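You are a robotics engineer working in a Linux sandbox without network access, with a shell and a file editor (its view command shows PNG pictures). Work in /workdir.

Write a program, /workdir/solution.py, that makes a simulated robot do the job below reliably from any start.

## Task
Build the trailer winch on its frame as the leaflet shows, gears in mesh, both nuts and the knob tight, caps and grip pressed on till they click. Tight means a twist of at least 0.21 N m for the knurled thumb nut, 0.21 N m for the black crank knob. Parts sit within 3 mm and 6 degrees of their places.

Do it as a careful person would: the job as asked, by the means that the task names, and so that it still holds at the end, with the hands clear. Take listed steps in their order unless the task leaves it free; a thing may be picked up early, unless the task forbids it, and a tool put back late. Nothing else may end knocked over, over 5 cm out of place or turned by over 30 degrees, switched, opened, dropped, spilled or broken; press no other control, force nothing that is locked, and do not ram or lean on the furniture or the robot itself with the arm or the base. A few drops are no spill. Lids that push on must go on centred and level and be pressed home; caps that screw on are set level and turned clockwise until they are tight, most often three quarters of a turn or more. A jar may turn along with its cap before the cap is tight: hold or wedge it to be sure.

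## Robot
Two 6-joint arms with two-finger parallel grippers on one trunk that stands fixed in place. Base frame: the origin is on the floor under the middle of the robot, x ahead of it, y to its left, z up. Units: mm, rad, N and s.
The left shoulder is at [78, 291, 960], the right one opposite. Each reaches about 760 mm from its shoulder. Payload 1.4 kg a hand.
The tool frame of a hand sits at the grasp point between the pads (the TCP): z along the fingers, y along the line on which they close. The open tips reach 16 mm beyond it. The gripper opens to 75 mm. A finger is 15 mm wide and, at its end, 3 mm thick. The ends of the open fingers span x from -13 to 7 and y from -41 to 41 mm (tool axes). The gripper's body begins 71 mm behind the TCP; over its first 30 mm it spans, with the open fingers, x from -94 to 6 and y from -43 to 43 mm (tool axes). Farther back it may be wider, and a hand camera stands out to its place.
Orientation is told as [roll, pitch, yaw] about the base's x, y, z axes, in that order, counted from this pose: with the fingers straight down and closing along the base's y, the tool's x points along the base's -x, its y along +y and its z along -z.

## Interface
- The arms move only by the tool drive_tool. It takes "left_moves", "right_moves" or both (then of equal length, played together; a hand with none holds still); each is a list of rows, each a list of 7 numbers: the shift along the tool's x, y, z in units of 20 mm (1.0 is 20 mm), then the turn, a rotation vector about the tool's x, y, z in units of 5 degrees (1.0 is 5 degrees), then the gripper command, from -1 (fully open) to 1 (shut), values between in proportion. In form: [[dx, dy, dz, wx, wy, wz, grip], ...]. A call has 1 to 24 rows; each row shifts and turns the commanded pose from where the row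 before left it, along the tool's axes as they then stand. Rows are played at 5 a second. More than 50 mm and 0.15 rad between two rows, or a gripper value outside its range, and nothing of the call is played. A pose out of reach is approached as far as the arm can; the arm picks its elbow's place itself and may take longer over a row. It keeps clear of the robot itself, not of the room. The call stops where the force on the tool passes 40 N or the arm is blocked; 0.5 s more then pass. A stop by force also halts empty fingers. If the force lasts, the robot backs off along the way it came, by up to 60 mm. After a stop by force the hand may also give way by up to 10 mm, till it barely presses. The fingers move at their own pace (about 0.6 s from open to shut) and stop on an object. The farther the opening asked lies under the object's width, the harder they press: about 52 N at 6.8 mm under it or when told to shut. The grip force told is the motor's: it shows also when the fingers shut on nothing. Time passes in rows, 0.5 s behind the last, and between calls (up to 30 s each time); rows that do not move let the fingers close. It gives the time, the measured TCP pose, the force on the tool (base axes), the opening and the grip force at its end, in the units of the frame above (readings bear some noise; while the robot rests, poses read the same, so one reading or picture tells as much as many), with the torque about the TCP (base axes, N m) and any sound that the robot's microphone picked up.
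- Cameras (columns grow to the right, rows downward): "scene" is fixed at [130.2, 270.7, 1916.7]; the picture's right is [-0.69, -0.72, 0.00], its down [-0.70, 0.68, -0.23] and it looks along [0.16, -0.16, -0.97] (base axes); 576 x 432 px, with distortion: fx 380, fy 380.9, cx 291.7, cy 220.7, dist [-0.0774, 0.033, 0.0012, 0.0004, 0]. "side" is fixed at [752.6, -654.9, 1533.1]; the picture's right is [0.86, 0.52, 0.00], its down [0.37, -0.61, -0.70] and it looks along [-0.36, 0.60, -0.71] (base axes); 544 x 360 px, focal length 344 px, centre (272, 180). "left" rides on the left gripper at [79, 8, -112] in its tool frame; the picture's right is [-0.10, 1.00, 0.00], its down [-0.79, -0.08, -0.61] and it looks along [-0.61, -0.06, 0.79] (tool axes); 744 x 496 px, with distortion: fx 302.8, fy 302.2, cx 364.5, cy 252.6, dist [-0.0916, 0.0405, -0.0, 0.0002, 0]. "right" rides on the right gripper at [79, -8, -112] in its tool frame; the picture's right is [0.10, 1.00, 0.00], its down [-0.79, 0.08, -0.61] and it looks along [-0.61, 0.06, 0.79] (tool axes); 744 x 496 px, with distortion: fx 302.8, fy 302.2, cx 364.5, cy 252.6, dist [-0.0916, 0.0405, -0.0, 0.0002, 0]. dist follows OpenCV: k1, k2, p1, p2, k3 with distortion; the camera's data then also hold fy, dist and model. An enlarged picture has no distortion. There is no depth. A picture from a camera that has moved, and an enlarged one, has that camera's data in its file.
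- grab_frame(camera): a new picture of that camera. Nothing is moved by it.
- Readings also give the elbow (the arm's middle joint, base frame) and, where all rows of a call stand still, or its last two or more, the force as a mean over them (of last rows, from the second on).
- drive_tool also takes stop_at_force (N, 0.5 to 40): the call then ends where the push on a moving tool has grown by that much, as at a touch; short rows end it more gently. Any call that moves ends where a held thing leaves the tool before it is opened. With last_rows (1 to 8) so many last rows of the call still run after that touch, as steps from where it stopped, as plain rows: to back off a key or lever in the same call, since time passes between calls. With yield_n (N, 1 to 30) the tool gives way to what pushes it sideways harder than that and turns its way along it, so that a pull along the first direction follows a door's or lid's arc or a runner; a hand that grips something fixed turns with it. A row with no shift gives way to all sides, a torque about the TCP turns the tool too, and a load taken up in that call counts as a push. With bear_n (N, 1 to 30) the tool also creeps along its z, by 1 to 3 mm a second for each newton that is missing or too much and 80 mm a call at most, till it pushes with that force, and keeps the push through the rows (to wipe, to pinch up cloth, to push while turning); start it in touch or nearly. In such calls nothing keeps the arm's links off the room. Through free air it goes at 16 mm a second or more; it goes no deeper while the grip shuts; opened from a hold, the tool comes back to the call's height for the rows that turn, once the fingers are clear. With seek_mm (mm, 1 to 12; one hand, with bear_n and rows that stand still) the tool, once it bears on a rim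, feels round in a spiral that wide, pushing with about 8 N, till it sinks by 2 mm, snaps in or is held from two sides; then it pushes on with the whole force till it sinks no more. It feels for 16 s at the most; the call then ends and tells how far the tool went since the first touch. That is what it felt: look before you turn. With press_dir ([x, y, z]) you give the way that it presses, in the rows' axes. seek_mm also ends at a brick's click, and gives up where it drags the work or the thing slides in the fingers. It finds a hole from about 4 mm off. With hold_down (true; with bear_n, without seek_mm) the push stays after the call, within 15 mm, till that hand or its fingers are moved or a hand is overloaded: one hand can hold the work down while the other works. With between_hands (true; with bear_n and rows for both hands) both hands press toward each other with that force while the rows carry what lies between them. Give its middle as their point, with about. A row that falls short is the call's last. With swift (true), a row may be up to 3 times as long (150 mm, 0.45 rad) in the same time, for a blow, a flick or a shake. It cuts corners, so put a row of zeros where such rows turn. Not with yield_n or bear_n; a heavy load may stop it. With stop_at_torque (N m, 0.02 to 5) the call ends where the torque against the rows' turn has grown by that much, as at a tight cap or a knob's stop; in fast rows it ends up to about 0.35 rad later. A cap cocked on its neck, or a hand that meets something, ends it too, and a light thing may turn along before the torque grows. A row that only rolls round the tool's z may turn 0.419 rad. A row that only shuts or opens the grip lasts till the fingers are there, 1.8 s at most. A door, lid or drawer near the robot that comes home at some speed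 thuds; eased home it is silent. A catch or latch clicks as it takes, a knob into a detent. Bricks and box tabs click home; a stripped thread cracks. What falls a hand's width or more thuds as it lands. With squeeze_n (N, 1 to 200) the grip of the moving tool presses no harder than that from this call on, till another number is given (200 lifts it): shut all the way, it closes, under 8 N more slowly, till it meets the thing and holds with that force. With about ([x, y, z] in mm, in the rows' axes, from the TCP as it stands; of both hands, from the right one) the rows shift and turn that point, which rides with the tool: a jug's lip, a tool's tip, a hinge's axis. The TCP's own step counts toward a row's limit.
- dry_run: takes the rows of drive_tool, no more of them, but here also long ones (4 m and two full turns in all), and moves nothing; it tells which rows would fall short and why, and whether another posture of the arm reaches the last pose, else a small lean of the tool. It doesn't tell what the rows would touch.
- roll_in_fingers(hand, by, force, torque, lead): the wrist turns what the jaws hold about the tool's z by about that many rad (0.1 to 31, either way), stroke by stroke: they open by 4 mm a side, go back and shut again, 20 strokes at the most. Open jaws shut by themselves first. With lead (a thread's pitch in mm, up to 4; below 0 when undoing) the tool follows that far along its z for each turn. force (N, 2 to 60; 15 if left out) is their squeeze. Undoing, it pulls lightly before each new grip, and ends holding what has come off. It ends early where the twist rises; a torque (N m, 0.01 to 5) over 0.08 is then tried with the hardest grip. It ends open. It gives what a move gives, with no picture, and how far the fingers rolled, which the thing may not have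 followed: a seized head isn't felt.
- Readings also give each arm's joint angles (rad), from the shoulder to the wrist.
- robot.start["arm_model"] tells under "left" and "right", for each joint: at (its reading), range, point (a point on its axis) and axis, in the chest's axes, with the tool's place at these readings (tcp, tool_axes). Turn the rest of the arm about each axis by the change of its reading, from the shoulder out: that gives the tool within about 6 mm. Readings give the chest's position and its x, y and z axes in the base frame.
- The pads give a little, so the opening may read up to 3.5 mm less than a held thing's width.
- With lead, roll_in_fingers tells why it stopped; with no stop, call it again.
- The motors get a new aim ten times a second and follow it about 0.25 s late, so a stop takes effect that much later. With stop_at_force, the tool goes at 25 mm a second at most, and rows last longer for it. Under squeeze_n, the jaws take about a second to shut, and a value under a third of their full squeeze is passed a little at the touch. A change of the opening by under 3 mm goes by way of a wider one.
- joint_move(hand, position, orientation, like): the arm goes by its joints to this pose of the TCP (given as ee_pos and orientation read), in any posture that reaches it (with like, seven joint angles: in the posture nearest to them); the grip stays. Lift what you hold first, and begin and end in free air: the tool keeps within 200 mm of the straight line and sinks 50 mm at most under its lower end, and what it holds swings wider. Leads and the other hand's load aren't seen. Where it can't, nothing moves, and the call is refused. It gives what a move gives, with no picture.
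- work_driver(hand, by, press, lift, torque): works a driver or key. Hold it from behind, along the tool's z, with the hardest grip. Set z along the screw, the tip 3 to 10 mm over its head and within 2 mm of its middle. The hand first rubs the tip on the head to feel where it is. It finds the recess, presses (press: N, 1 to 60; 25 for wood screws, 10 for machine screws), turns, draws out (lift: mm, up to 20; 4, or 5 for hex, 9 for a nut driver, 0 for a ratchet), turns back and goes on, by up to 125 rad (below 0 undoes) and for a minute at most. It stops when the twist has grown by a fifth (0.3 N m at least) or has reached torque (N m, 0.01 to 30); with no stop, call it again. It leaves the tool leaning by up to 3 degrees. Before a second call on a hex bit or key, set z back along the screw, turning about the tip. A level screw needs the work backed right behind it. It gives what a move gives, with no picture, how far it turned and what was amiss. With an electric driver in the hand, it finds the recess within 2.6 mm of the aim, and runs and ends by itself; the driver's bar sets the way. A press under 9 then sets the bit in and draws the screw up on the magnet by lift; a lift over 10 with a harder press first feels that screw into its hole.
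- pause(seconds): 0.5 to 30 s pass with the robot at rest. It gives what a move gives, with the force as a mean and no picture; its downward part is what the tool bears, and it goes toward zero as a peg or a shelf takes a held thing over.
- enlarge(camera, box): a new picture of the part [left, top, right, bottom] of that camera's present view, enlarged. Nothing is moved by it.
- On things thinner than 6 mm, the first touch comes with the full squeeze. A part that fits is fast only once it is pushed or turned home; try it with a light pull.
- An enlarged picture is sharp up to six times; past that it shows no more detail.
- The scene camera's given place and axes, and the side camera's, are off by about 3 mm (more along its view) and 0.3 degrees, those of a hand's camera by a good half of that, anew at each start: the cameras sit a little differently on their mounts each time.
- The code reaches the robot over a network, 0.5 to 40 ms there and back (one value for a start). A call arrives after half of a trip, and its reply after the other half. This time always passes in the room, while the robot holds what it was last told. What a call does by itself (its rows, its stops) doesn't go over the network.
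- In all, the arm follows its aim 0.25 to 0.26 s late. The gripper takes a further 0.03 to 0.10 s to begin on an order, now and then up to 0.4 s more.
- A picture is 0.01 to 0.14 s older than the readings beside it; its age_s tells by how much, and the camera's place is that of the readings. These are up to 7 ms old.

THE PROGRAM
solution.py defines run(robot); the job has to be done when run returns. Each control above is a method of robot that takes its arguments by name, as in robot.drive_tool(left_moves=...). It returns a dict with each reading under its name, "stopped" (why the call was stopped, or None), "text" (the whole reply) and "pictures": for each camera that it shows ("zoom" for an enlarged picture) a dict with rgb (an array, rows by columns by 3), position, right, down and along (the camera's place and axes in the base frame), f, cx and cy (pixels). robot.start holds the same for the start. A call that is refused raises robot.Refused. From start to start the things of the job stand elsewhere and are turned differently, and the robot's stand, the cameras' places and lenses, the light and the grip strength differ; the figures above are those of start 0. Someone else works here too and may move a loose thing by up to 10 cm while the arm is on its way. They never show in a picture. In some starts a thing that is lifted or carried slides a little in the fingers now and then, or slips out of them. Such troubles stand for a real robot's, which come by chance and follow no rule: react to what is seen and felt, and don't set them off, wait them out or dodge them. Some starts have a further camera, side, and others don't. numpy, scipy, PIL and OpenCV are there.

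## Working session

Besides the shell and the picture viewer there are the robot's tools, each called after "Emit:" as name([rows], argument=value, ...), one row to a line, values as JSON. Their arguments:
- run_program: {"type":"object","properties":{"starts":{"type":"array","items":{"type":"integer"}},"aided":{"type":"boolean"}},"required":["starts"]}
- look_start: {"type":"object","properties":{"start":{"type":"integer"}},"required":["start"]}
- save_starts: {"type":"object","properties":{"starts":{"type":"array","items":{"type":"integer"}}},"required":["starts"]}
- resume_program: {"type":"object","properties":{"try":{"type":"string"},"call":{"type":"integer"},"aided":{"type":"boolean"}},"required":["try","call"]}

Start 0 reads:
time_s: 0.0
left_ee_pos: [299.6, 145.6, 1004.7]
left_orientation: [-0.017, -0.004, -0.003]
left_contact_force: [0.7, -0.6, -0.5]
left_torque: [-0.01, 0.0, 0.02]
left_grip_width: 74.9
left_grip_force: 0.0
left_joint angles: [0.492, 0.188, 0.0, 1.52, 1.422, 1.557, 0.489]
left_elbow: [120.9, 265.4, 1220.6]
right_ee_pos: [272.6, -445.9, 1001.2]
right_orientation: [-0.019, 0.012, -0.004]
right_contact_force: [0.3, -0.3, 0.9]
right_torque: [-0.04, 0.01, -0.02]
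right_grip_width: 75.0
right_grip_force: 0.0
right_joint angles: [-0.504, 0.093, 0.0, 1.646, 1.405, 1.593, -0.501]
right_elbow: [99.6, -321.1, 1223.8]
chest position: [-0.1, -0.1, 960.1]
chest axes: [[1.0, 0.0, 0.0], [0.0, 1.0, 0.0], [0.0, 0.0, 1.0]]
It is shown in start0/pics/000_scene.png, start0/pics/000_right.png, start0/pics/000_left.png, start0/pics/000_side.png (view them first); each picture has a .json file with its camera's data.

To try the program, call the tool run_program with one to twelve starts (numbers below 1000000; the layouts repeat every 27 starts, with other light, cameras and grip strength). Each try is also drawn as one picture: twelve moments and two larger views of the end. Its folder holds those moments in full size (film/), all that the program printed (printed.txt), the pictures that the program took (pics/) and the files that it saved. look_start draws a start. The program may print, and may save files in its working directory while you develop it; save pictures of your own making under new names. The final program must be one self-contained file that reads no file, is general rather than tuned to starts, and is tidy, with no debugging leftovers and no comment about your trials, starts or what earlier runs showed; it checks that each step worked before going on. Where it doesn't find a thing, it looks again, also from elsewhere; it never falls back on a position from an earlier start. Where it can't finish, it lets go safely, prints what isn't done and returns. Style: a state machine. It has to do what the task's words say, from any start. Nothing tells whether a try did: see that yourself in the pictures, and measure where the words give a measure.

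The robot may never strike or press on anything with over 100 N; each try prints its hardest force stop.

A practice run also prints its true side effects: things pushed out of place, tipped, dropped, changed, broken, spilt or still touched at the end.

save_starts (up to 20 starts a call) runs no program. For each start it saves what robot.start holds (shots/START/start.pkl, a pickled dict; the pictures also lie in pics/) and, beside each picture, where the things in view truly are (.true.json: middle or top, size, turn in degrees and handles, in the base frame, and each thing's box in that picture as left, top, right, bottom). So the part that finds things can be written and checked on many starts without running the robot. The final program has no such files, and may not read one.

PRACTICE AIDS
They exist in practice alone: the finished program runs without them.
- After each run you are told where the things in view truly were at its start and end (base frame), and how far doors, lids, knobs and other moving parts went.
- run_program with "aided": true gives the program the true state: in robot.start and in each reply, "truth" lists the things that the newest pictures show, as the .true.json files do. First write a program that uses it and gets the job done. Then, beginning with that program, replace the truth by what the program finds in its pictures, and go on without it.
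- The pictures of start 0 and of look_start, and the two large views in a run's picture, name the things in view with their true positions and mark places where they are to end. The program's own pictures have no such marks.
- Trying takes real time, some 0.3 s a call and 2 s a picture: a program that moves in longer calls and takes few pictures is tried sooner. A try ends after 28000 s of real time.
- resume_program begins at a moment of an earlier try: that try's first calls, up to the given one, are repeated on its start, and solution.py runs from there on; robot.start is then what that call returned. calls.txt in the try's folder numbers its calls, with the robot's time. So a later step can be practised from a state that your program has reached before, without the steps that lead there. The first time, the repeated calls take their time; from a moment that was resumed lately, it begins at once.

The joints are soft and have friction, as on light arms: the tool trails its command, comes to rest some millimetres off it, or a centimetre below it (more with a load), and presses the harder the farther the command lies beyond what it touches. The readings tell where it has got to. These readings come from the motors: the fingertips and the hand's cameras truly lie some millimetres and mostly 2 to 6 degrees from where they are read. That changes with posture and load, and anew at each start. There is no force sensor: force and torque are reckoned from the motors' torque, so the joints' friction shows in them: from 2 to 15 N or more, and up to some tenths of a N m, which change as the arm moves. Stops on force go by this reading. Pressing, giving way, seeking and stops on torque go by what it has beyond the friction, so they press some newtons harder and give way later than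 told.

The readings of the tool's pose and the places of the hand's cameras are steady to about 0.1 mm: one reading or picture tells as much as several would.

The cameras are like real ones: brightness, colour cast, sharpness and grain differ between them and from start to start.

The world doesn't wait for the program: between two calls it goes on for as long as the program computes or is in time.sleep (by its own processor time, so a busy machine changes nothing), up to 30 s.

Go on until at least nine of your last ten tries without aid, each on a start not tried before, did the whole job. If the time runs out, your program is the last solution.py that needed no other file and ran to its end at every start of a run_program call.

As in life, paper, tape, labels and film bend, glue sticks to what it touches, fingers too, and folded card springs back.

```bash
cd /workdir; ls -laR . | head -50; for f in start0/pics/*.json; do echo $f; cat $f; echo; done; nproc; free -g; python3 -V; python3 -c "import cv2, scipy, numpy; print(cv2.__version__, scipy.__version__, numpy.__version__)"; pip list 2>/dev/null
```

```text
.:
total 16
drwxr-xr-x  4 agent agent 4096 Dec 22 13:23 .
drwxr-xr-x 22 root  root  4096 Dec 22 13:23 ..
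drwxr-xr-x  2 agent agent 4096 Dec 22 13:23 pics
drwxr-xr-x  3 agent agent 4096 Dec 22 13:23 start0

./pics:
total 8
drwxr-xr-x 2 agent agent 4096 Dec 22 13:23 .
drwxr-xr-x 4 agent agent 4096 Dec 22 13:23 ..

./start0:
total 12
drwxr-xr-x 3 agent agent 4096 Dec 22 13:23 .
drwxr-xr-x 4 agent agent 4096 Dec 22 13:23 ..
drwxr-xr-x 2 agent agent 4096 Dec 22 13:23 pics

./start0/pics:
total 1528
drwxr-xr-x 2 agent agent   4096 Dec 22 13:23 .
drwxr-xr-x 3 agent agent   4096 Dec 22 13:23 ..
-rw-r--r-- 1 agent agent    272 Jan  1  1970 000_left.json
-rw-r--r-- 1 agent agent 432246 Jan  1  1970 000_left.png
-rw-r--r-- 1 agent agent    274 Jan  1  1970 000_right.json
-rw-r--r-- 1 agent agent 441625 Jan  1  1970 000_right.png
-rw-r--r-- 1 agent agent    274 Jan  1  1970 000_scene.json
-rw-r--r-- 1 agent agent 351793 Jan  1  1970 000_scene.png
-rw-r--r-- 1 agent agent    194 Jan  1  1970 000_side.json
-rw-r--r-- 1 agent agent 309305 Jan  1  1970 000_side.png
start0/pics/000_left.json
{"position": [220.4, 155.6, 1116.6], "right": [0.1006, 0.9947, -0.0167], "down": [0.7846, -0.069, 0.6161], "along": [0.6118, -0.0751, -0.7874], "f": 302.8, "cx": 364.5, "cy": 252.6, "fy": 302.2, "dist": [-0.0916, 0.0405, -0.0, 0.0002, 0], "model": "radial", "age_s": 0.04}
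start0/pics/000_right.json
{"position": [195.3, -451.5, 1115.8], "right": [-0.0947, 0.9954, -0.0168], "down": [0.7949, 0.0858, 0.6006], "along": [0.5993, 0.0435, -0.7994], "f": 302.8, "cx": 364.5, "cy": 252.6, "fy": 302.2, "dist": [-0.0916, 0.0405, -0.0, 0.0002, 0], "model": "radial", "age_s": 0.049}
start0/pics/000_scene.json
{"position": [130.2, 270.7, 1916.7], "right": [-0.6949, -0.7191, 0.0], "down": [-0.7004, 0.6767, -0.2271], "along": [0.1633, -0.1578, -0.9739], "f": 380.0, "cx": 291.7, "cy": 220.7, "fy": 380.9, "dist": [-0.0774, 0.033, 0.0012, 0.0004, 0], "model": "radial", "age_s": 0.052}
start0/pics/000_side.json
{"position": [752.6, -654.9, 1533.1], "right": [0.8572, 0.5151, 0.0], "down": [0.3665, -0.61, -0.7025], "along": [-0.3618, 0.6022, -0.7116], "f": 343.9, "cx": 272.0, "cy": 180.0, "age_s": 0.022}
2
               total        used        free      shared  buff/cache   available
Mem:               3           0           3           0           0           3
Swap:              0           0           0
Python 3.13.15
4.12.0 1.16.1 2.3.5
```

View /workdir/start0/pics/000_scene.png

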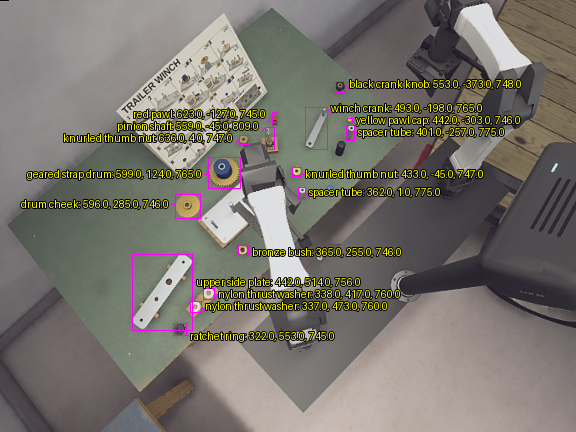

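View /workdir/start0/pics/000_right.png

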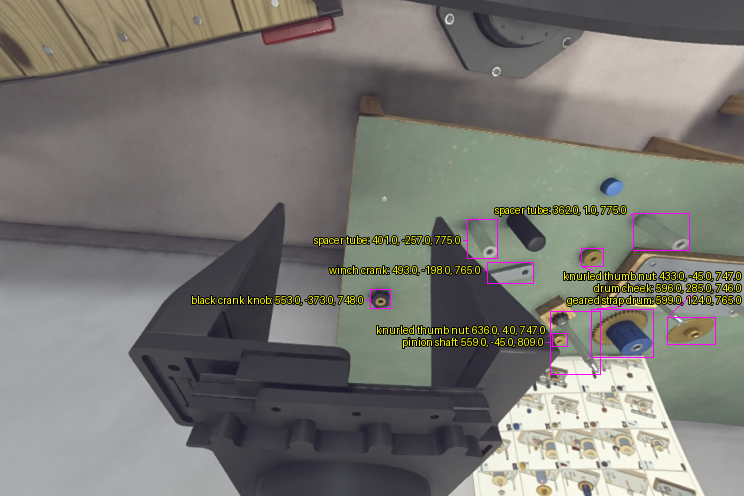

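View /workdir/start0/pics/000_left.png

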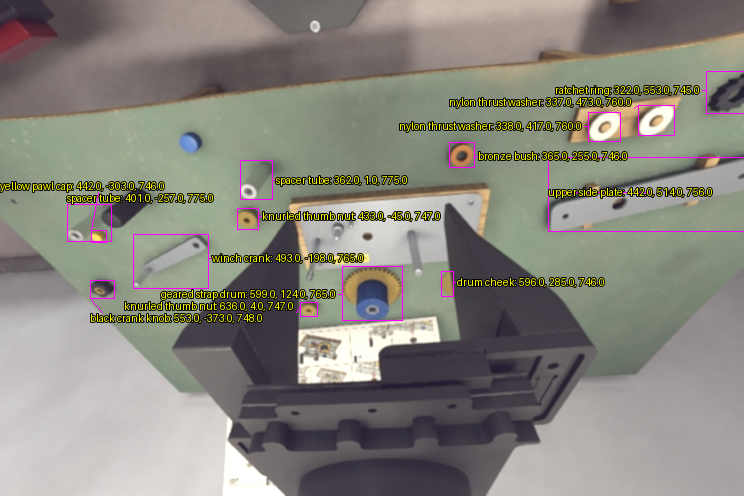

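View /workdir/start0/pics/000_side.png

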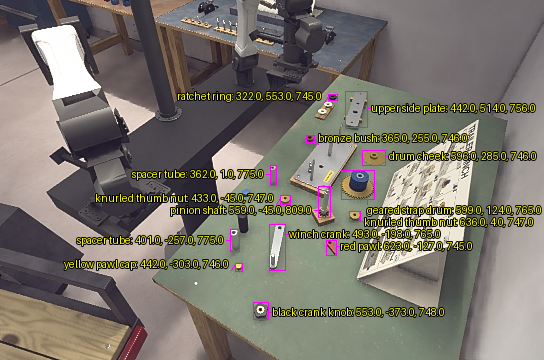

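Emit:
save_starts(starts=[0,1,2,3,4,5,6,7,8,9,10,11,12,13,14,15,16,17,18,19])

```text
shots/0: start.pkl, pics/000_scene.true.json, pics/000_right.true.json, pics/000_left.true.json, pics/000_side.true.json
shots/1: start.pkl, pics/000_scene.true.json, pics/000_right.true.json, pics/000_left.true.json, pics/000_side.true.json
shots/2: start.pkl, pics/000_scene.true.json, pics/000_right.true.json, pics/000_left.true.json, pics/000_side.true.json
shots/3: start.pkl, pics/000_scene.true.json, pics/000_right.true.json, pics/000_left.true.json, pics/000_side.true.json
shots/4: start.pkl, pics/000_scene.true.json, pics/000_right.true.json, pics/000_left.true.json, pics/000_side.true.json
shots/5: start.pkl, pics/000_scene.true.json, pics/000_right.true.json, pics/000_left.true.json, pics/000_side.true.json
shots/6: start.pkl, pics/000_scene.true.json, pics/000_right.true.json, pics/000_left.true.json, pics/000_side.true.json
shots/7: start.pkl, pics/000_scene.true.json, pics/000_right.true.json, pics/000_left.true.json, pics/000_side.true.json
shots/8: start.pkl, pics/000_scene.true.json, pics/000_right.true.json, pics/000_left.true.json, pics/000_side.true.json
shots/9: start.pkl, pics/000_scene.true.json, pics/000_right.true.json, pics/000_left.true.json, pics/000_side.true.json
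shots/10: start.pkl, pics/000_scene.true.json, pics/000_right.true.json, pics/000_left.true.json, pics/000_side.true.json
shots/11: start.pkl, pics/000_scene.true.json, pics/000_right.true.json, pics/000_left.true.json, pics/000_side.true.json
shots/12: start.pkl, pics/000_scene.true.json, pics/000_right.true.json, pics/000_left.true.json, pics/000_side.true.json
shots/13: start.pkl, pics/000_scene.true.json, pics/000_right.true.json, pics/000_left.true.json, pics/000_side.true.json
shots/14: start.pkl, pics/000_scene.true.json, pics/000_right.true.json, pics/000_left.true.json, pics/000_side.true.json
shots/15: start.pkl, pics/000_scene.true.json, pics/000_right.true.json, pics/000_left.true.json, pics/000_side.true.json
shots/16: start.pkl, pics/000_scene.true.json, pics/000_right.true.json, pics/000_left.true.json, pics/000_side.true.json
shots/17: start.pkl, pics/000_scene.true.json, pics/000_right.true.json, pics/000_left.true.json, pics/000_side.true.json
shots/18: start.pkl, pics/000_scene.true.json, pics/000_right.true.json, pics/000_left.true.json, pics/000_side.true.json
shots/19: start.pkl, pics/000_scene.true.json, pics/000_right.true.json, pics/000_left.true.json, pics/000_side.true.json
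```

```bash
cd /workdir; ls -R shots | head -40; cat shots/0/pics/*scene*.true.json
```

```text
shots:
0
1
10
11
12
13
14
15
16
17
18
19
2
3
4
5
6
7
8
9

shots/0:
pics
start.pkl

shots/0/pics:
000_left.json
000_left.png
000_left.true.json
000_right.json
000_right.png
000_right.true.json
000_scene.json
000_scene.png
000_scene.true.json
000_side.json
000_side.png
000_side.true.json

{"time_s": 0.0, "things": [{"name": "nylon thrust washer", "centre": [337.0, 473.0, 760.0], "size": [30.0, 32.0, 3.0], "yaw": -88.0, "tilt": 0, "foot_top_z": [759.0, 762.0], "box": [190, 301, 201, 312]}, {"name": "nylon thrust washer", "centre": [338.0, 417.0, 760.0], "size": [30.0, 32.0, 3.0], "yaw": -88.0, "tilt": 0, "foot_top_z": [759.0, 762.0], "box": [203, 288, 214, 299]}, {"name": "geared strap drum", "centre": [599.0, 124.0, 765.0], "size": [105.0, 105.0, 51.0], "yaw": -6.0, "tilt": 0, "foot_top_z": [740.0, 791.0], "box": [208, 157, 240, 188]}, {"name": "drum cheek", "centre": [596.0, 285.0, 746.0], "size": [78.0, 80.0, 12.0], "yaw": -173.0, "tilt": 0, "foot_top_z": [740.0, 752.0], "box": [175, 194, 200, 218]}, {"name": "pinion shaft", "centre": [559.0, -45.0, 809.0], "size": [28.0, 30.0, 130.0], "yaw": -128.0, "tilt": 0, "foot_top_z": [744.0, 874.0], "box": [265, 127, 274, 149]}, {"name": "ratchet ring", "centre": [322.0, 553.0, 745.0], "size": [36.0, 36.0, 10.0], "yaw": -22.0, "tilt": 0, "foot_top_z": [740.0, 750.0], "box": [173, 323, 186, 335]}, {"name": "red pawl", "centre": [623.0, -127.0, 745.0], "size": [44.0, 18.0, 10.0], "yaw": 139.0, "tilt": 0, "foot_top_z": [740.0, 750.0], "box": [272, 112, 277, 125]}, {"name": "spacer tube", "centre": [362.0, 1.0, 775.0], "size": [18.0, 19.0, 70.0], "yaw": -31.0, "tilt": 0, "foot_top_z": [740.0, 810.0], "box": [298, 187, 305, 199]}, {"name":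 "spacer tube", "centre": [401.0, -257.0, 775.0], "size": [18.0, 19.0, 70.0], "yaw": 161.0, "tilt": 0, "foot_top_z": [740.0, 810.0], "box": [346, 125, 354, 140]}, {"name": "upper side plate", "centre": [442.0, 514.0, 756.0], "size": [250.0, 48.0, 4.0], "yaw": -78.0, "tilt": 0, "foot_top_z": [754.0, 758.0], "box": [132, 254, 192, 330]}, {"name": "bronze bush", "centre": [365.0, 255.0, 746.0], "size": [27.0, 27.0, 13.0], "yaw": 122.0, "tilt": 0, "foot_top_z": [740.0, 753.0], "box": [238, 245, 248, 255]}, {"name": "winch crank", "centre": [493.0, -198.0, 765.0], "size": [138.0, 27.0, 50.0], "yaw": -69.0, "tilt": 0, "foot_top_z": [740.0, 790.0], "box": [305, 107, 327, 149]}, {"name": "knurled thumb nut", "centre": [433.0, -45.0, 747.0], "size": [29.0, 29.0, 14.0], "yaw": -30.0, "tilt": 0, "foot_top_z": [740.0, 754.0], "box": [292, 167, 301, 176]}, {"name": "knurled thumb nut", "centre": [636.0, 4.0, 747.0], "size": [29.0, 29.0, 14.0], "yaw": 112.0, "tilt": 0, "foot_top_z": [740.0, 754.0], "box": [239, 135, 249, 144]}, {"name": "black crank knob", "centre": [553.0, -373.0, 748.0], "size": [32.0, 32.0, 16.0], "yaw": 40.0, "tilt": 0, "foot_top_z": [740.0, 756.0], "box": [335, 81, 345, 92]}, {"name": "yellow pawl cap", "centre": [442.0, -303.0, 746.0], "size": [16.0, 16.0, 12.0], "yaw": -103.0, "tilt": 0, "foot_top_z": [740.0, 752.0], "box": [347, 118, 352, 123]}]}
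```

Emit:
save_starts(starts=[20,21,22,23,24,25,26,27,28,29,30,31,32,33,34,35,36,37,38,39])

```text
shots/20: start.pkl, pics/000_scene.true.json, pics/000_right.true.json, pics/000_left.true.json, pics/000_side.true.json
shots/21: start.pkl, pics/000_scene.true.json, pics/000_right.true.json, pics/000_left.true.json, pics/000_side.true.json
shots/22: start.pkl, pics/000_scene.true.json, pics/000_right.true.json, pics/000_left.true.json, pics/000_side.true.json
shots/23: start.pkl, pics/000_scene.true.json, pics/000_right.true.json, pics/000_left.true.json, pics/000_side.true.json
shots/24: start.pkl, pics/000_scene.true.json, pics/000_right.true.json, pics/000_left.true.json, pics/000_side.true.json
shots/25: start.pkl, pics/000_scene.true.json, pics/000_right.true.json, pics/000_left.true.json, pics/000_side.true.json
shots/26: start.pkl, pics/000_scene.true.json, pics/000_right.true.json, pics/000_left.true.json, pics/000_side.true.json
shots/27: start.pkl, pics/000_scene.true.json, pics/000_right.true.json, pics/000_left.true.json, pics/000_side.true.json
shots/28: start.pkl, pics/000_scene.true.json, pics/000_right.true.json, pics/000_left.true.json, pics/000_side.true.json
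shots/29: start.pkl, pics/000_scene.true.json, pics/000_right.true.json, pics/000_left.true.json, pics/000_side.true.json
shots/30: start.pkl, pics/000_scene.true.json, pics/000_right.true.json, pics/000_left.true.json, pics/000_side.true.json
shots/31: start.pkl, pics/000_scene.true.json, pics/000_right.true.json, pics/000_left.true.json, pics/000_side.true.json
shots/32: start.pkl, pics/000_scene.true.json, pics/000_right.true.json, pics/000_left.true.json, pics/000_side.true.json
shots/33: start.pkl, pics/000_scene.true.json, pics/000_right.true.json, pics/000_left.true.json, pics/000_side.true.json
shots/34: start.pkl, pics/000_scene.true.json, pics/000_right.true.json, pics/000_left.true.json, pics/000_side.true.json
shots/35: start.pkl, pics/000_scene.true.json, pics/000_right.true.json, pics/000_left.true.json, pics/000_side.true.json
shots/36: start.pkl, pics/000_scene.true.json, pics/000_right.true.json, pics/000_left.true.json, pics/000_side.true.json
shots/37: start.pkl, pics/000_scene.true.json, pics/000_right.true.json, pics/000_left.true.json, pics/000_side.true.json
shots/38: start.pkl, pics/000_scene.true.json, pics/000_right.true.json, pics/000_left.true.json, pics/000_side.true.json
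shots/39: start.pkl, pics/000_scene.true.json, pics/000_right.true.json, pics/000_left.true.json, pics/000_side.true.json
```

```bash
cd /workdir; python3 -c "
import pickle
d=pickle.load(open('shots/0/start.pkl','rb'))
for k,v in d.items():
    if k=='pictures':
        for c,p in v.items(): print(c,{a:(b.shape if hasattr(b,'shape') else b) for a,b in p.items()})
    else: print(k,':',v)
"
python3 - <<'E'
import json,glob,collections
names=collections.defaultdict(list)
for s in range(20):
    for f in glob.glob(f'/workdir/shots/{s}/pics/*.true.json'):
        for t in json.load(open(f))['things']:
            names[t['name']].append((s,t))
for n,l in names.items():
    print(n,len(l),set(tuple(t['size']) for s,t in l), set(tuple(t.keys()) for s,t in l))
E
which gcc g++ cc clang; python3 -c "help('modules')" 2>/dev/null | tail -80
```

```text
stopped : None
text : time_s: 0.0
left_ee_pos: [299.6, 145.6, 1004.7]
left_orientation: [-0.017, -0.004, -0.003]
left_contact_force: [0.7, -0.6, -0.5]
left_torque: [-0.01, 0.0, 0.02]
left_grip_width: 74.9
left_grip_force: 0.0
left_joint angles: [0.492, 0.188, 0.0, 1.52, 1.422, 1.557, 0.489]
left_elbow: [120.9, 265.4, 1220.6]
right_ee_pos: [272.6, -445.9, 1001.2]
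right_orientation: [-0.019, 0.012, -0.004]
right_contact_force: [0.3, -0.3, 0.9]
right_torque: [-0.04, 0.01, -0.02]
right_grip_width: 75.0
right_grip_force: 0.0
right_joint angles: [-0.504, 0.093, 0.0, 1.646, 1.405, 1.593, -0.501]
right_elbow: [99.6, -321.1, 1223.8]
chest position: [-0.1, -0.1, 960.1]
chest axes: [[1.0, 0.0, 0.0], [0.0, 1.0, 0.0], [0.0, 0.0, 1.0]]
time_s : 0.0
left_ee_pos : [299.6, 145.6, 1004.7]
left_orientation : [-0.017, -0.004, -0.003]
left_contact_force : [0.7, -0.6, -0.5]
left_torque : [-0.01, 0.0, 0.02]
left_grip_width : 74.9
left_grip_force : 0.0
left_joint angles : [0.492, 0.188, 0.0, 1.52, 1.422, 1.557, 0.489]
left_elbow : [120.9, 265.4, 1220.6]
right_ee_pos : [272.6, -445.9, 1001.2]
right_orientation : [-0.019, 0.012, -0.004]
right_contact_force : [0.3, -0.3, 0.9]
right_torque : [-0.04, 0.01, -0.02]
right_grip_width : 75.0
right_grip_force : 0.0
right_joint angles : [-0.504, 0.093, 0.0, 1.646, 1.405, 1.593, -0.501]
right_elbow : [99.6, -321.1, 1223.8]
chest position : [-0.1, -0.1, 960.1]
chest axes : [[1.0, 0.0, 0.0], [0.0, 1.0, 0.0], [0.0, 0.0, 1.0]]
scene {'position': (3,), 'right': (3,), 'down': (3,), 'along': (3,), 'f': 380.0, 'cx': 291.7, 'cy': 220.7, 'fy': 380.9, 'dist': (5,), 'model': 'radial', 'age_s': 0.052, 'rgb': (432, 576, 3)}
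right {'position': (3,), 'right': (3,), 'down': (3,), 'along': (3,), 'f': 302.8, 'cx': 364.5, 'cy': 252.6, 'fy': 302.2, 'dist': (5,), 'model': 'radial', 'age_s': 0.049, 'rgb': (496, 744, 3)}
left {'position': (3,), 'right': (3,), 'down': (3,), 'along': (3,), 'f': 302.8, 'cx': 364.5, 'cy': 252.6, 'fy': 302.2, 'dist': (5,), 'model': 'radial', 'age_s': 0.04, 'rgb': (496, 744, 3)}
side {'position': (3,), 'right': (3,), 'down': (3,), 'along': (3,), 'f': 343.9, 'cx': 272.0, 'cy': 180.0, 'age_s': 0.022, 'rgb': (360, 544, 3)}
arm_model : {'left': {'at': [0.49218, 0.18797, 0.0, 1.52036, 1.42227, 1.55718, 0.48869], 'range': [[-2.58309, 3.01942], [-1.53589, 2.05949], [0.0, 0.0], [0.03491, 3.05433], [-1.53589, 1.53589], [0.03491, 3.10669], [-2.05949, 2.05949]], 'point': [[60.0, 300.0, -40.9], [77.6, 290.5, 0.0], [77.6, 290.5, 0.0], [121.1, 267.2, 259.3], [342.2, 148.6, 285.2], [377.8, 129.6, 211.6], [343.1, 147.7, 175.9]], 'axis': [[0.0, 0.0, -1.0], [0.4726, 0.8813, 0.0], [0.0, 0.0, 0.0], [0.4726, 0.8813, 0.0], [0.4726, 0.8813, 0.0], [0.8812, -0.4725, 0.0111], [-0.0034, 0.0172, 0.9998]], 'slides': [False, False, False, False, False, False, False], 'tcp': [299.5, 145.6, 44.8], 'tool_axes': [[-1.0, 0.0035, -0.0034], [0.0036, 0.9998, -0.0172], [0.0034, -0.0172, -0.9998]]}, 'right': {'at': [-0.50423, 0.09198, 0.0, 1.64672, 1.40551, 1.59314, -0.50073], 'range': [[-2.58309, 3.01942], [-1.53589, 2.05949], [0.0, 0.0], [0.03491, 3.05433], [-1.53589, 1.53589], [0.03491, 3.10669], [-2.05949, 2.05949]], 'point': [[60.0, -300.0, -40.9], [77.5, -309.6, 0.0], [77.5, -309.6, 0.0], [98.8, -321.4, 262.9], [319.0, -442.9, 281.1], [353.4, -461.9, 207.0], [318.4, -443.5, 171.8]], 'axis': [[0.0, 0.0, 1.0], [0.4831, 0.8755, 0.0], [0.0, 0.0, 0.0], [0.4831, 0.8755, 0.0], [0.4831, 0.8755, 0.0], [-0.8755, 0.4831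, 0.0025], [-0.013, -0.0183, -0.9997]], 'slides': [False, False, False, False, False, False, False], 'tcp': [272.7, -445.7, 41.4], 'tool_axes': [[-0.9999, 0.0035, 0.0129], [0.0033, 0.9998, -0.0183], [-0.013, -0.0183, -0.9997]]}}
nylon thrust washer 160 {(30.0, 32.0, 3.0)} {('name', 'centre', 'size', 'yaw', 'tilt', 'foot_top_z', 'box'), ('name', 'centre', 'size', 'yaw', 'tilt', 'foot_top_z')}
geared strap drum 80 {(105.0, 105.0, 51.0)} {('name', 'centre', 'size', 'yaw', 'tilt', 'foot_top_z', 'box'), ('name', 'centre', 'size', 'yaw', 'tilt', 'foot_top_z')}
drum cheek 80 {(78.0, 80.0, 12.0)} {('name', 'centre', 'size', 'yaw', 'tilt', 'foot_top_z', 'box'), ('name', 'centre', 'size', 'yaw', 'tilt', 'foot_top_z')}
pinion shaft 80 {(28.0, 30.0, 130.0)} {('name', 'centre', 'size', 'yaw', 'tilt', 'foot_top_z', 'box'), ('name', 'centre', 'size', 'yaw', 'tilt', 'foot_top_z')}
ratchet ring 80 {(36.0, 36.0, 10.0)} {('name', 'centre', 'size', 'yaw', 'tilt', 'foot_top_z', 'box'), ('name', 'centre', 'size', 'yaw', 'tilt', 'foot_top_z')}
red pawl 80 {(44.0, 18.0, 10.0)} {('name', 'centre', 'size', 'yaw', 'tilt', 'foot_top_z', 'box'), ('name', 'centre', 'size', 'yaw', 'tilt', 'foot_top_z')}
spacer tube 160 {(18.0, 19.0, 70.0)} {('name', 'centre', 'size', 'yaw', 'tilt', 'foot_top_z', 'box'), ('name', 'centre', 'size', 'yaw', 'tilt', 'foot_top_z')}
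upper side plate 80 {(250.0, 48.0, 4.0)} {('name', 'centre', 'size', 'yaw', 'tilt', 'foot_top_z', 'box'), ('name', 'centre', 'size', 'yaw', 'tilt', 'foot_top_z')}
bronze bush 80 {(27.0, 27.0, 13.0)} {('name', 'centre', 'size', 'yaw', 'tilt', 'foot_top_z', 'box'), ('name', 'centre', 'size', 'yaw', 'tilt', 'foot_top_z')}
winch crank 80 {(138.0, 27.0, 50.0)} {('name', 'centre', 'size', 'yaw', 'tilt', 'foot_top_z', 'box'), ('name', 'centre', 'size', 'yaw', 'tilt', 'foot_top_z')}
knurled thumb nut 160 {(29.0, 29.0, 14.0)} {('name', 'centre', 'size', 'yaw', 'tilt', 'foot_top_z', 'box'), ('name', 'centre', 'size', 'yaw', 'tilt', 'foot_top_z')}
black crank knob 80 {(32.0, 32.0, 16.0)} {('name', 'centre', 'size', 'yaw', 'tilt', 'foot_top_z', 'box'), ('name', 'centre', 'size', 'yaw', 'tilt', 'foot_top_z')}
yellow pawl cap 80 {(16.0, 16.0, 12.0)} {('name', 'centre', 'size', 'yaw', 'tilt', 'foot_top_z', 'box'), ('name', 'centre', 'size', 'yaw', 'tilt', 'foot_top_z')}
__future__          _string             fileinput           resource
__hello__           _strptime           fnmatch             rlcompleter
__phello__          _struct             fractions           robot_link
_abc                _suggestions        fsspec              runpy
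_aix_support        _symtable           ftplib              sched
_android_support    _sysconfig          functools           scipy
_apple_support      _sysconfigdata__linux_x86_64-linux-gnu gc                  secrets
_ast                _testbuffer         genericpath         select
_asyncio            _testcapi           getopt              selectors
_bisect             _testclinic         getpass             shelve
_blake2             _testclinic_limited gettext             shlex
_bz2                _testexternalinspection glfw                shutil
_codecs             _testimportmultiple glob                signal
_codecs_cn          _testinternalcapi   graphlib            site
_codecs_hk          _testlimitedcapi    grp                 smtplib
_codecs_iso2022     _testmultiphase     gzip                socket
_codecs_jp          _testsinglephase    hashlib             socketserver
_codecs_kr          _thread             heapq               sqlite3
_codecs_tw          _threading_local    hmac                sre_compile
_collections        _tokenize           html                sre_constants
_collections_abc    _tracemalloc        http                sre_parse
_colorize           _typing             idlelib             ssl
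_compat_pickle      _uuid               imaplib             stat
_compression        _warnings           importlib           statistics
_contextvars        _weakref            importlib_resources string
_csv                _weakrefset         inspect             stringprep
_ctypes             _xxtestfuzz         io                  struct
_ctypes_test        _zoneinfo           ipaddress           subprocess
_curses             abc                 itertools           symtable
_curses_panel       absl                json                sys
_datetime           antigravity         keyword             sysconfig
_dbm                argparse            linecache           syslog
_decimal            array               locale              tabnanny
_elementtree        ast                 logging             tarfile
_functools          asyncio             lzma                tempfile
_gdbm               atexit              mailbox             termios
_hashlib            base64              marshal             test
_heapq              bdb                 math                textwrap
_imp                binascii            mimetypes           this
_interpchannels     bisect              mmap                threading
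_interpqueues       builtins            modulefinder        time
_interpreters       bz2                 mujoco              timeit
_io                 cProfile            multiprocessing     tkinter
_ios_support        calendar            netrc               token
_json               cmath               ntpath              tokenize
_locale             cmd                 nturl2path          tomllib
_lsprof             code                numbers             trace
_lzma               codecs              numpy               traceback
_markupbase         codeop              opcode              tracemalloc
_md5                collections         operator            tty
_multibytecodec     colorsys            optparse            turtle
_multiprocessing    compileall          os                  turtledemo
_opcode             concurrent          pathlib             types
_opcode_metadata    configparser        pdb                 typing
_operator           contextlib          pickle              typing_extensions
_osx_support        contextvars         pickletools         unicodedata
_pickle             copy                pkgutil             unittest
_posixshmem         copyreg             platform            urllib
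_posixsubprocess    csv                 plistlib            uuid
_py_abc             ctypes              poplib              venv
_pydatetime         curses              posix               warnings
_pydecimal          cv2                 posixpath           wave
_pyio               dataclasses         pprint              weakref
_pylong             datetime            profile             webbrowser
_pyrepl             dbm                 pstats              wsgiref
_queue              decimal             pty                 xml
_random             difflib             pwd                 xmlrpc
_sha1               dis                 py_compile          xxlimited
_sha2               doctest             pyclbr              xxlimited_35
_sha3               email               pydoc               xxsubtype
_signal             encodings           pydoc_data          zipapp
_sitebuiltins       ensurepip           pyexpat             zipfile
_socket             enum                queue               zipimport
_sqlite3            errno               quopri              zipp
_sre                etils               random              zlib
_ssl                faulthandler        re                  zoneinfo

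Enter any module name to get more help.  Or, type "modules spam" to search
for modules whose name or summary contain the string "spam".
which: no gcc in (/usr/local/sbin:/usr/local/bin:/usr/sbin:/usr/bin:/sbin:/bin)
which: no g++ in (/usr/local/sbin:/usr/local/bin:/usr/sbin:/usr/bin:/sbin:/bin)
which: no cc in (/usr/local/sbin:/usr/local/bin:/usr/sbin:/usr/bin:/sbin:/bin)
which: no clang in (/usr/local/sbin:/usr/local/bin:/usr/sbin:/usr/bin:/sbin:/bin)
```

```bash
cd /workdir; cat > solution.py <<'E'
import numpy as np
def run(robot):
    r = robot.enlarge(camera="scene", box=[110,5,280,175])
    print({k:(v if k!='pictures' else {c:{a:(b.shape if a=='rgb' else b) for a,b in p.items()} for c,p in v.items()}) for k,v in r.items()})
    r = robot.enlarge(camera="right", box=[470,350,720,496])
    r = robot.enlarge(camera="left", box=[280,170,500,330])
    r = robot.enlarge(camera="side", box=[280,130,400,230])
    r = robot.enlarge(camera="side", box=[220,190,340,290])
    r = robot.enlarge(camera="side", box=[300,80,390,150])
    r = robot.drive_tool(left_moves=[[0,0,-1,0,0,0,-1]]*3)
    print({k:(v if k!='pictures' else {c:{a:(b.shape if a=='rgb' else b) for a,b in p.items()} for c,p in v.items()}) for k,v in r.items()})
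    print(robot.start.get('truth'))
    print([a for a in dir(robot) if not a.startswith('_')])
E
```

```text
(no output)
```

Emit:
run_program(starts=[0], aided=true)

```text
start 0: the program ran to its end; ended at 1 s after 7 calls; force stops 0; side effects: none; picture: runs/003_start0/film.png
truly, at the start (base frame, mm): nylon thrust washer middle [337.0, 473.0, 760.0], turned -88.0 degrees; nylon thrust washer middle [338.0, 417.0, 760.0], turned -88.0 degrees; geared strap drum middle [599.0, 124.0, 765.0], turned -6.0 degrees; drum cheek middle [596.0, 285.0, 746.0], turned -173.0 degrees; pinion shaft middle [559.0, -45.0, 809.0], turned -128.0 degrees; ratchet ring middle [322.0, 553.0, 745.0], turned -22.0 degrees; red pawl middle [623.0, -127.0, 745.0], turned 139.0 degrees; spacer tube middle [362.0, 1.0, 775.0], turned -31.0 degrees; spacer tube middle [401.0, -257.0, 775.0], turned 161.0 degrees; upper side plate middle [442.0, 514.0, 756.0], turned -78.0 degrees; bronze bush middle [365.0, 255.0, 746.0], turned 122.0 degrees; winch crank middle [493.0, -198.0, 765.0], turned -69.0 degrees; knurled thumb nut middle [433.0, -45.0, 747.0], turned -30.0 degrees; knurled thumb nut middle [636.0, 4.0, 747.0], turned 112.0 degrees; black crank knob middle [553.0, -373.0, 748.0], turned 40.0 degrees; yellow pawl cap middle [442.0, -303.0, 746.0], turned -103.0 degrees
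truly, at the end (base frame, mm): nylon thrust washer middle [337.0, 473.0, 760.0], turned -88.0 degrees; nylon thrust washer middle [338.0, 417.0, 760.0], turned -88.0 degrees; geared strap drum middle [599.0, 124.0, 765.0], turned -6.0 degrees; drum cheek middle [596.0, 285.0, 746.0], turned -173.0 degrees; pinion shaft middle [559.0, -45.0, 809.0], turned -128.0 degrees; ratchet ring middle [322.0, 553.0, 745.0], turned -22.0 degrees; red pawl middle [623.0, -127.0, 745.0], turned 139.0 degrees; spacer tube middle [362.0, 1.0, 775.0], turned -31.0 degrees; spacer tube middle [401.0, -257.0, 775.0], turned 161.0 degrees; upper side plate middle [442.0, 514.0, 756.0], turned -78.0 degrees; bronze bush middle [365.0, 255.0, 746.0], turned 122.0 degrees; winch crank middle [493.0, -198.0, 765.0], turned -69.0 degrees; knurled thumb nut middle [433.0, -45.0, 747.0], turned -30.0 degrees; knurled thumb nut middle [636.0, 4.0, 747.0], turned 112.0 degrees; black crank knob middle [553.0, -373.0, 748.0], turned 40.0 degrees; yellow pawl cap middle [442.0, -303.0, 746.0], turned -103.0 degrees
56.0]}, {'name': 'yellow pawl cap', 'centre': [442.0, -303.0, 746.0], 'size': [16.0, 16.0, 12.0], 'yaw': -103.0, 'tilt': 0, 'foot_top_z': [740.0, 752.0]}], 'pictures': {}}
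[{'name': 'nylon thrust washer', 'centre': [337.0, 473.0, 760.0], 'size': [30.0, 32.0, 3.0], 'yaw': -88.0, 'tilt': 0, 'foot_top_z': [759.0, 762.0]}, {'name': 'nylon thrust washer', 'centre': [338.0, 417.0, 760.0], 'size': [30.0, 32.0, 3.0], 'yaw': -88.0, 'tilt': 0, 'foot_top_z': [759.0, 762.0]}, {'name': 'geared strap drum', 'centre': [599.0, 124.0, 765.0], 'size': [105.0, 105.0, 51.0], 'yaw': -6.0, 'tilt': 0, 'foot_top_z': [740.0, 791.0]}, {'name': 'drum cheek', 'centre': [596.0, 285.0, 746.0], 'size': [78.0, 80.0, 12.0], 'yaw': -173.0, 'tilt': 0, 'foot_top_z': [740.0, 752.0]}, {'name': 'pinion shaft', 'centre': [559.0, -45.0, 809.0], 'size': [28.0, 30.0, 130.0], 'yaw': -128.0, 'tilt': 0, 'foot_top_z': [744.0, 874.0]}, {'name': 'ratchet ring', 'centre': [322.0, 553.0, 745.0], 'size': [36.0, 36.0, 10.0], 'yaw': -22.0, 'tilt': 0, 'foot_top_z': [740.0, 750.0]}, {'name': 'red pawl', 'centre': [623.0, -127.0, 745.0], 'size': [44.0, 18.0, 10.0], 'yaw': 139.0, 'tilt': 0, 'foot_top_z': [740.0, 750.0]}, {'name': 'spacer tube', 'centre': [362.0, 1.0, 775.0], 'size': [18.0, 19.0, 70.0], 'yaw': -31.0, 'tilt': 0, 'foot_top_z': [740.0, 810.0]}, {'name': 'spacer tube', 'centre': [401.0, -257.0, 775.0], 'size': [18.0, 19.0, 70.0], 'yaw': 161.0, 'tilt': 0, 'foot_top_z': [740.0, 810.0]}, {'name': 'upper side plate', 'centre': [442.0, 514.0, 756.0], 'size': [250.0, 48.0, 4.0], 'yaw': -78.0, 'tilt': 0, 'foot_top_z': [754.0, 758.0]}, {'name': 'bronze bush', 'centre': [365.0, 255.0, 746.0], 'size': [27.0, 27.0, 13.0], 'yaw': 122.0, 'tilt': 0, 'foot_top_z': [740.0, 753.0]}, {'name': 'winch crank', 'centre': [493.0, -198.0, 765.0], 'size': [138.0, 27.0, 50.0], 'yaw': -69.0, 'tilt': 0, 'foot_top_z': [740.0, 790.0]}, {'name': 'knurled thumb nut', 'centre': [433.0, -45.0, 747.0], 'size': [29.0, 29.0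, 14.0], 'yaw': -30.0, 'tilt': 0, 'foot_top_z': [740.0, 754.0]}, {'name': 'knurled thumb nut', 'centre': [636.0, 4.0, 747.0], 'size': [29.0, 29.0, 14.0], 'yaw': 112.0, 'tilt': 0, 'foot_top_z': [740.0, 754.0]}, {'name': 'black crank knob', 'centre': [553.0, -373.0, 748.0], 'size': [32.0, 32.0, 16.0], 'yaw': 40.0, 'tilt': 0, 'foot_top_z': [740.0, 756.0]}, {'name': 'yellow pawl cap', 'centre': [442.0, -303.0, 746.0], 'size': [16.0, 16.0, 12.0], 'yaw': -103.0, 'tilt': 0, 'foot_top_z': [740.0, 752.0]}]
['Refused', 'start']
```

```bash
cd /workdir; ls -R runs/003_start0; cut -c1-1500 runs/003_start0/printed.txt; cat runs/003_start0/calls.txt
```

```text
runs/003_start0:
calls.txt
film
film.png
pics
printed.txt
solution.py

runs/003_start0/film:
00_0s.png
01_0s.png
02_0s.png
03_0s.png
04_0s.png
05_0s.png
06_1s.png
07_1s.png
08_1s.png
09_1s.png
10_1s.png
11_1s.png

runs/003_start0/pics:
000_left.json
000_left.png
000_right.json
000_right.png
000_scene.json
000_scene.png
000_side.json
000_side.png
001_zoom.json
001_zoom.png
002_zoom.json
002_zoom.png
003_zoom.json
003_zoom.png
004_zoom.json
004_zoom.png
005_zoom.json
005_zoom.png
006_zoom.json
006_zoom.png
{'stopped': None, 'text': '2.45 times; it has an f, cx and cy of its own', '2.45 times; it has an f, cx and cy of its own': '', 'truth': [{'name': 'nylon thrust washer', 'centre': [337.0, 473.0, 760.0], 'size': [30.0, 32.0, 3.0], 'yaw': -88.0, 'tilt': 0, 'foot_top_z': [759.0, 762.0]}, {'name': 'nylon thrust washer', 'centre': [338.0, 417.0, 760.0], 'size': [30.0, 32.0, 3.0], 'yaw': -88.0, 'tilt': 0, 'foot_top_z': [759.0, 762.0]}, {'name': 'geared strap drum', 'centre': [599.0, 124.0, 765.0], 'size': [105.0, 105.0, 51.0], 'yaw': -6.0, 'tilt': 0, 'foot_top_z': [740.0, 791.0]}, {'name': 'drum cheek', 'centre': [596.0, 285.0, 746.0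], 'size': [78.0, 80.0, 12.0], 'yaw': -173.0, 'tilt': 0, 'foot_top_z': [740.0, 752.0]}, {'name': 'pinion shaft', 'centre': [559.0, -45.0, 809.0], 'size': [28.0, 30.0, 130.0], 'yaw': -128.0, 'tilt': 0, 'foot_top_z': [744.0, 874.0]}, {'name': 'ratchet ring', 'centre': [322.0, 553.0, 745.0], 'size': [36.0, 36.0, 10.0], 'yaw': -22.0, 'tilt': 0, 'foot_top_z': [740.0, 750.0]}, {'name': 'red pawl', 'centre': [623.0, -127.0, 745.0], 'size': [44.0, 18.0, 10.0], 'yaw': 139.0, 'tilt': 0, 'foot_top_z': [740.0, 750.0]}, {'name': 'spacer tube', 'centre': [362.0, 1.0, 775.0], 'size': [18.0, 19.0, 70.0], 'yaw': -31.0, 'tilt': 0, 'foot_top_z': [740.0, 810.0]}, {'name': 'spacer tube', 'centre': [401.0, -257.0, 775.0], 'size': [18.0, 19.0, 70.0], 'yaw': 161.0, 'tilt': 0, 'foot_top_z': [740.0, 810.0]}, {'name': 'upper side plate', 'centre': [442.0, 514.0, 756.0], 'size': [
{'stopped': None, 'text': "time_s: 1.0\nleft_ee_pos: [299.6, 146.1, 1031.6]\nleft_orientation: [-0.026, -0.017, -0.002]\nleft_contact_force: [-2.3, 0.4, -1.2]\nleft_torque: [-0.03, 0.01, 0.0]\nleft_grip_width: 74.9\nleft_grip_force: 0.0\nleft_joint angles: [0.49, 0.188, 0.0, 1.408, 1.517, 1.557, 0.487]\nleft_elbow: [120.9, 265.4, 1220.6]\nleft hand out of reach, approached as far as the arm can: row 2 (row 2: joint 4 at its end (1 is at the shoulder); short by 12.0 mm and 0.0 rad)\nright_ee_pos: [272.7, -445.9, 1001.2]\nright_orientation: [-0.019, 0.012, -0.004]\nright_contact_force: [0.3, 0.2, -0.9]\nright_torque: [-0.03, -0.02, -0.04]\nright_grip_width: 75.0\nright_grip_force: 0.0\nright_joint angles: [-0.504, 0.093, 0.0, 1.648, 1.405, 1.593, -0.501]\nright_elbow: [99.6, -321.1, 1223.8]\nleft joints allow a turn about the tool's z of: [2.618, -1.571]\nchest position: [-0.1, -0.1, 960.1]\nchest axes: [[1.0, 0.0, 0.0], [0.0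, 1.0, 0.0], [0.0, 0.0, 1.0]]", 'time_s': 1.0, 'left_ee_pos': [299.6, 146.1, 1031.6], 'left_orientation': [-0.026, -0.017, -0.002], 'left_contact_force': [-2.3, 0.4, -1.2], 'left_torque': [-0.03, 0.01, 0.0], 'left_grip_width': 74.9, 'left_grip_force': 0.0, 'left_joint angles': [0.49, 0.188, 0.0, 1.408, 1.517, 1.557, 0.487], 'left_elbow': [120.9, 265.4, 1220.6], 'left hand out of reach, approached as far as the arm can': 'row 2 (row 2: joint 4 at its end (1 is at the shoulder); short by 12.0 mm and 0.0 rad)', 'right_ee_pos': [272.7, -445.9, 1001.2], 'right_o
[{'name': 'nylon thrust washer', 'centre': [337.0, 473.0, 760.0], 'size': [30.0, 32.0, 3.0], 'yaw': -88.0, 'tilt': 0, 'foot_top_z': [759.0, 762.0]}, {'name': 'nylon thrust washer', 'centre': [338.0, 417.0, 760.0], 'size': [30.0, 32.0, 3.0], 'yaw': -88.0, 'tilt': 0, 'foot_top_z': [759.0, 762.0]}, {'name': 'geared strap drum', 'centre': [599.0, 124.0, 765.0], 'size': [105.0, 105.0, 51.0], 'yaw': -6.0, 'tilt': 0, 'foot_top_z': [740.0, 791.0]}, {'name': 'drum cheek', 'centre': [596.0, 285.0, 746.0], 'size': [78.0, 80.0, 12.0], 'yaw': -173.0, 'tilt': 0, 'foot_top_z': [740.0, 752.0]}, {'name': 'pinion shaft', 'centre': [559.0, -45.0, 809.0], 'size': [28.0, 30.0, 130.0], 'yaw': -128.0, 'tilt': 0, 'foot_top_z': [744.0, 874.0]}, {'name': 'ratchet ring', 'centre': [322.0, 553.0, 745.0], 'size': [36.0, 36.0, 10.0], 'yaw': -22.0, 'tilt': 0, 'foot_top_z': [740.0, 750.0]}, {'name': 'red pawl', 'centre': [623.0, -127.0, 745.0], 'size': [44.0, 18.0, 10.0], 'yaw': 139.0, 'tilt': 0, 'foot_top_z': [740.0, 750.0]}, {'name': 'spacer tube', 'centre': [362.0, 1.0, 775.0], 'size': [18.0, 19.0, 70.0], 'yaw': -31.0, 'tilt': 0, 'foot_top_z': [740.0, 810.0]}, {'name': 'spacer tube', 'centre': [401.0, -257.0, 775.0], 'size': [18.0, 19.0, 70.0], 'yaw':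 161.0, 'tilt': 0, 'foot_top_z': [740.0, 810.0]}, {'name': 'upper side plate', 'centre': [442.0, 514.0, 756.0], 'size': [250.0, 48.0, 4.0], 'yaw': -78.0, 'tilt': 0, 'foot_top_z': [754.0, 758.0]}, {'name': 'bronze bush', 'centre': [365.0, 255.0, 746.0], 'size
['Refused', 'start']
1 0.1 s enlarge
2 0.1 s enlarge
3 0.1 s enlarge
4 0.1 s enlarge
5 0.1 s enlarge
6 0.1 s enlarge
7 1.0 s drive_tool
```

View /workdir/runs/003_start0/film.png

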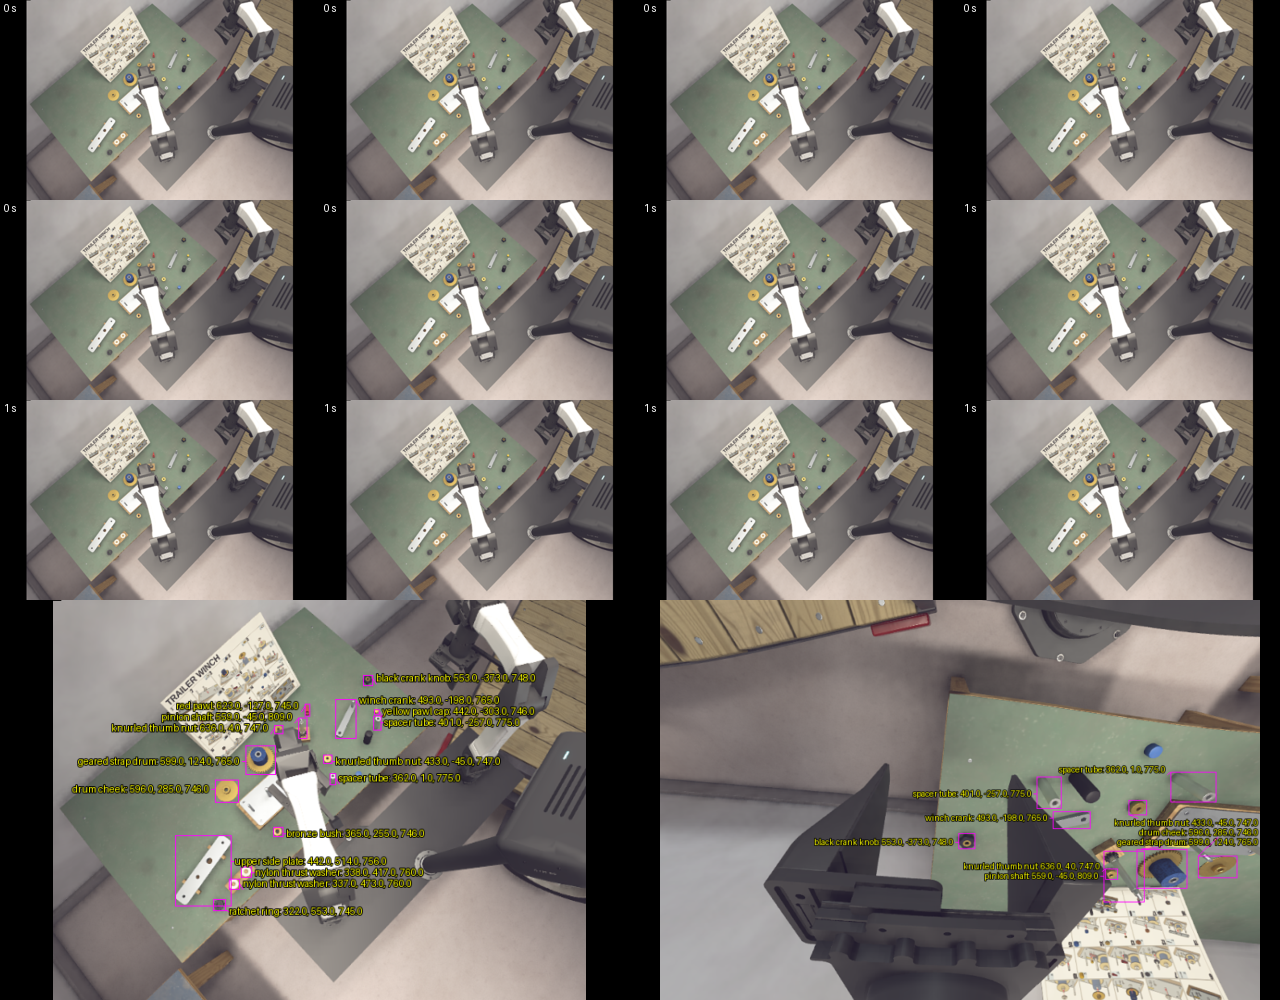

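View /workdir/runs/003_start0/pics/001_zoom.png

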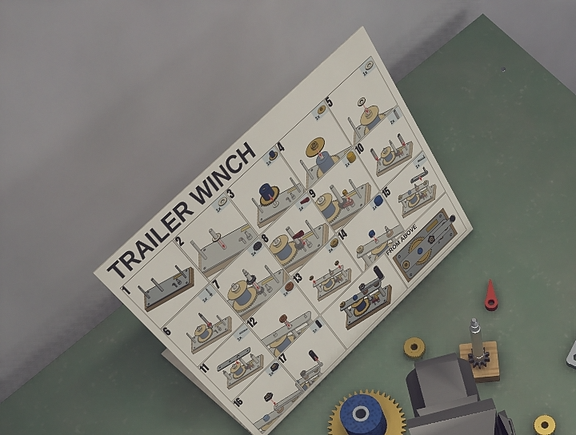

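View /workdir/runs/003_start0/pics/003_zoom.png

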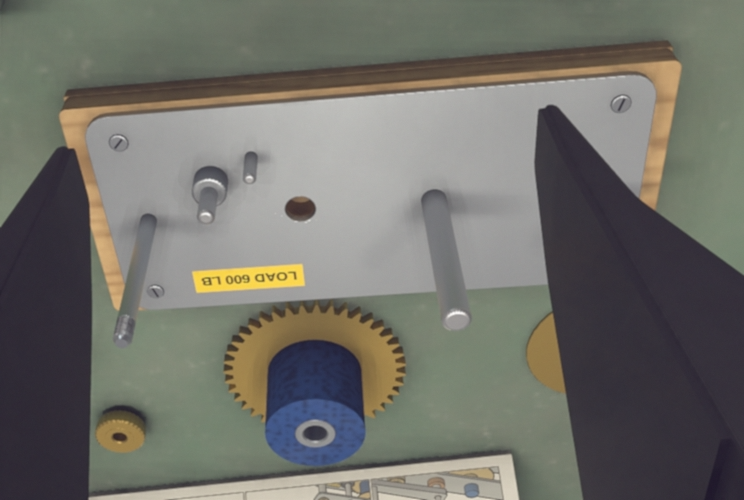

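View /workdir/runs/003_start0/pics/004_zoom.png

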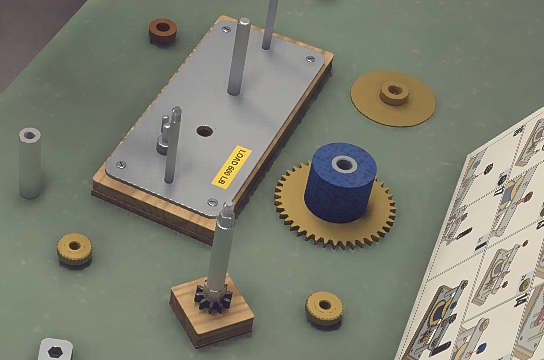

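```bash
cd /workdir; for i in 1 2 3 4; do cat runs/003_start0/pics/00${i}_zoom.json; echo; done; python3 -c "
from PIL import Image
for i in range(1,7): print(Image.open(f'runs/003_start0/pics/00{i}_zoom.png').size)"
```

```text
{"position": [130.2, 270.7, 1916.7], "right": [-0.6949, -0.7191, 0.0], "down": [-0.7004, 0.6767, -0.2271], "along": [0.1633, -0.1578, -0.9739], "f": 929.9, "cx": 532.9, "cy": 546.9, "age_s": 0.035}
{"position": [195.3, -451.5, 1115.8], "right": [-0.095, 0.9954, -0.017], "down": [0.7949, 0.0862, 0.6006], "along": [0.5993, 0.0436, -0.7995], "f": 855.3, "cx": -303.9, "cy": -253.0, "age_s": 0.033}
{"position": [220.5, 155.7, 1116.6], "right": [0.1002, 0.9948, -0.0169], "down": [0.7846, -0.0686, 0.6161], "along": [0.6118, -0.075, -0.7874], "f": 923.5, "cx": 291.2, "cy": 258.3, "age_s": 0.044}
{"position": [752.6, -654.9, 1533.1], "right": [0.8572, 0.5151, 0.0], "down": [0.3665, -0.61, -0.7025], "along": [-0.3618, 0.6022, -0.7116], "f": 1237.9, "cx": 27.2, "cy": 180.0, "age_s": 0.026}
(576, 435)
(744, 500)
(744, 500)
(544, 360)
(544, 360)
(544, 360)
```

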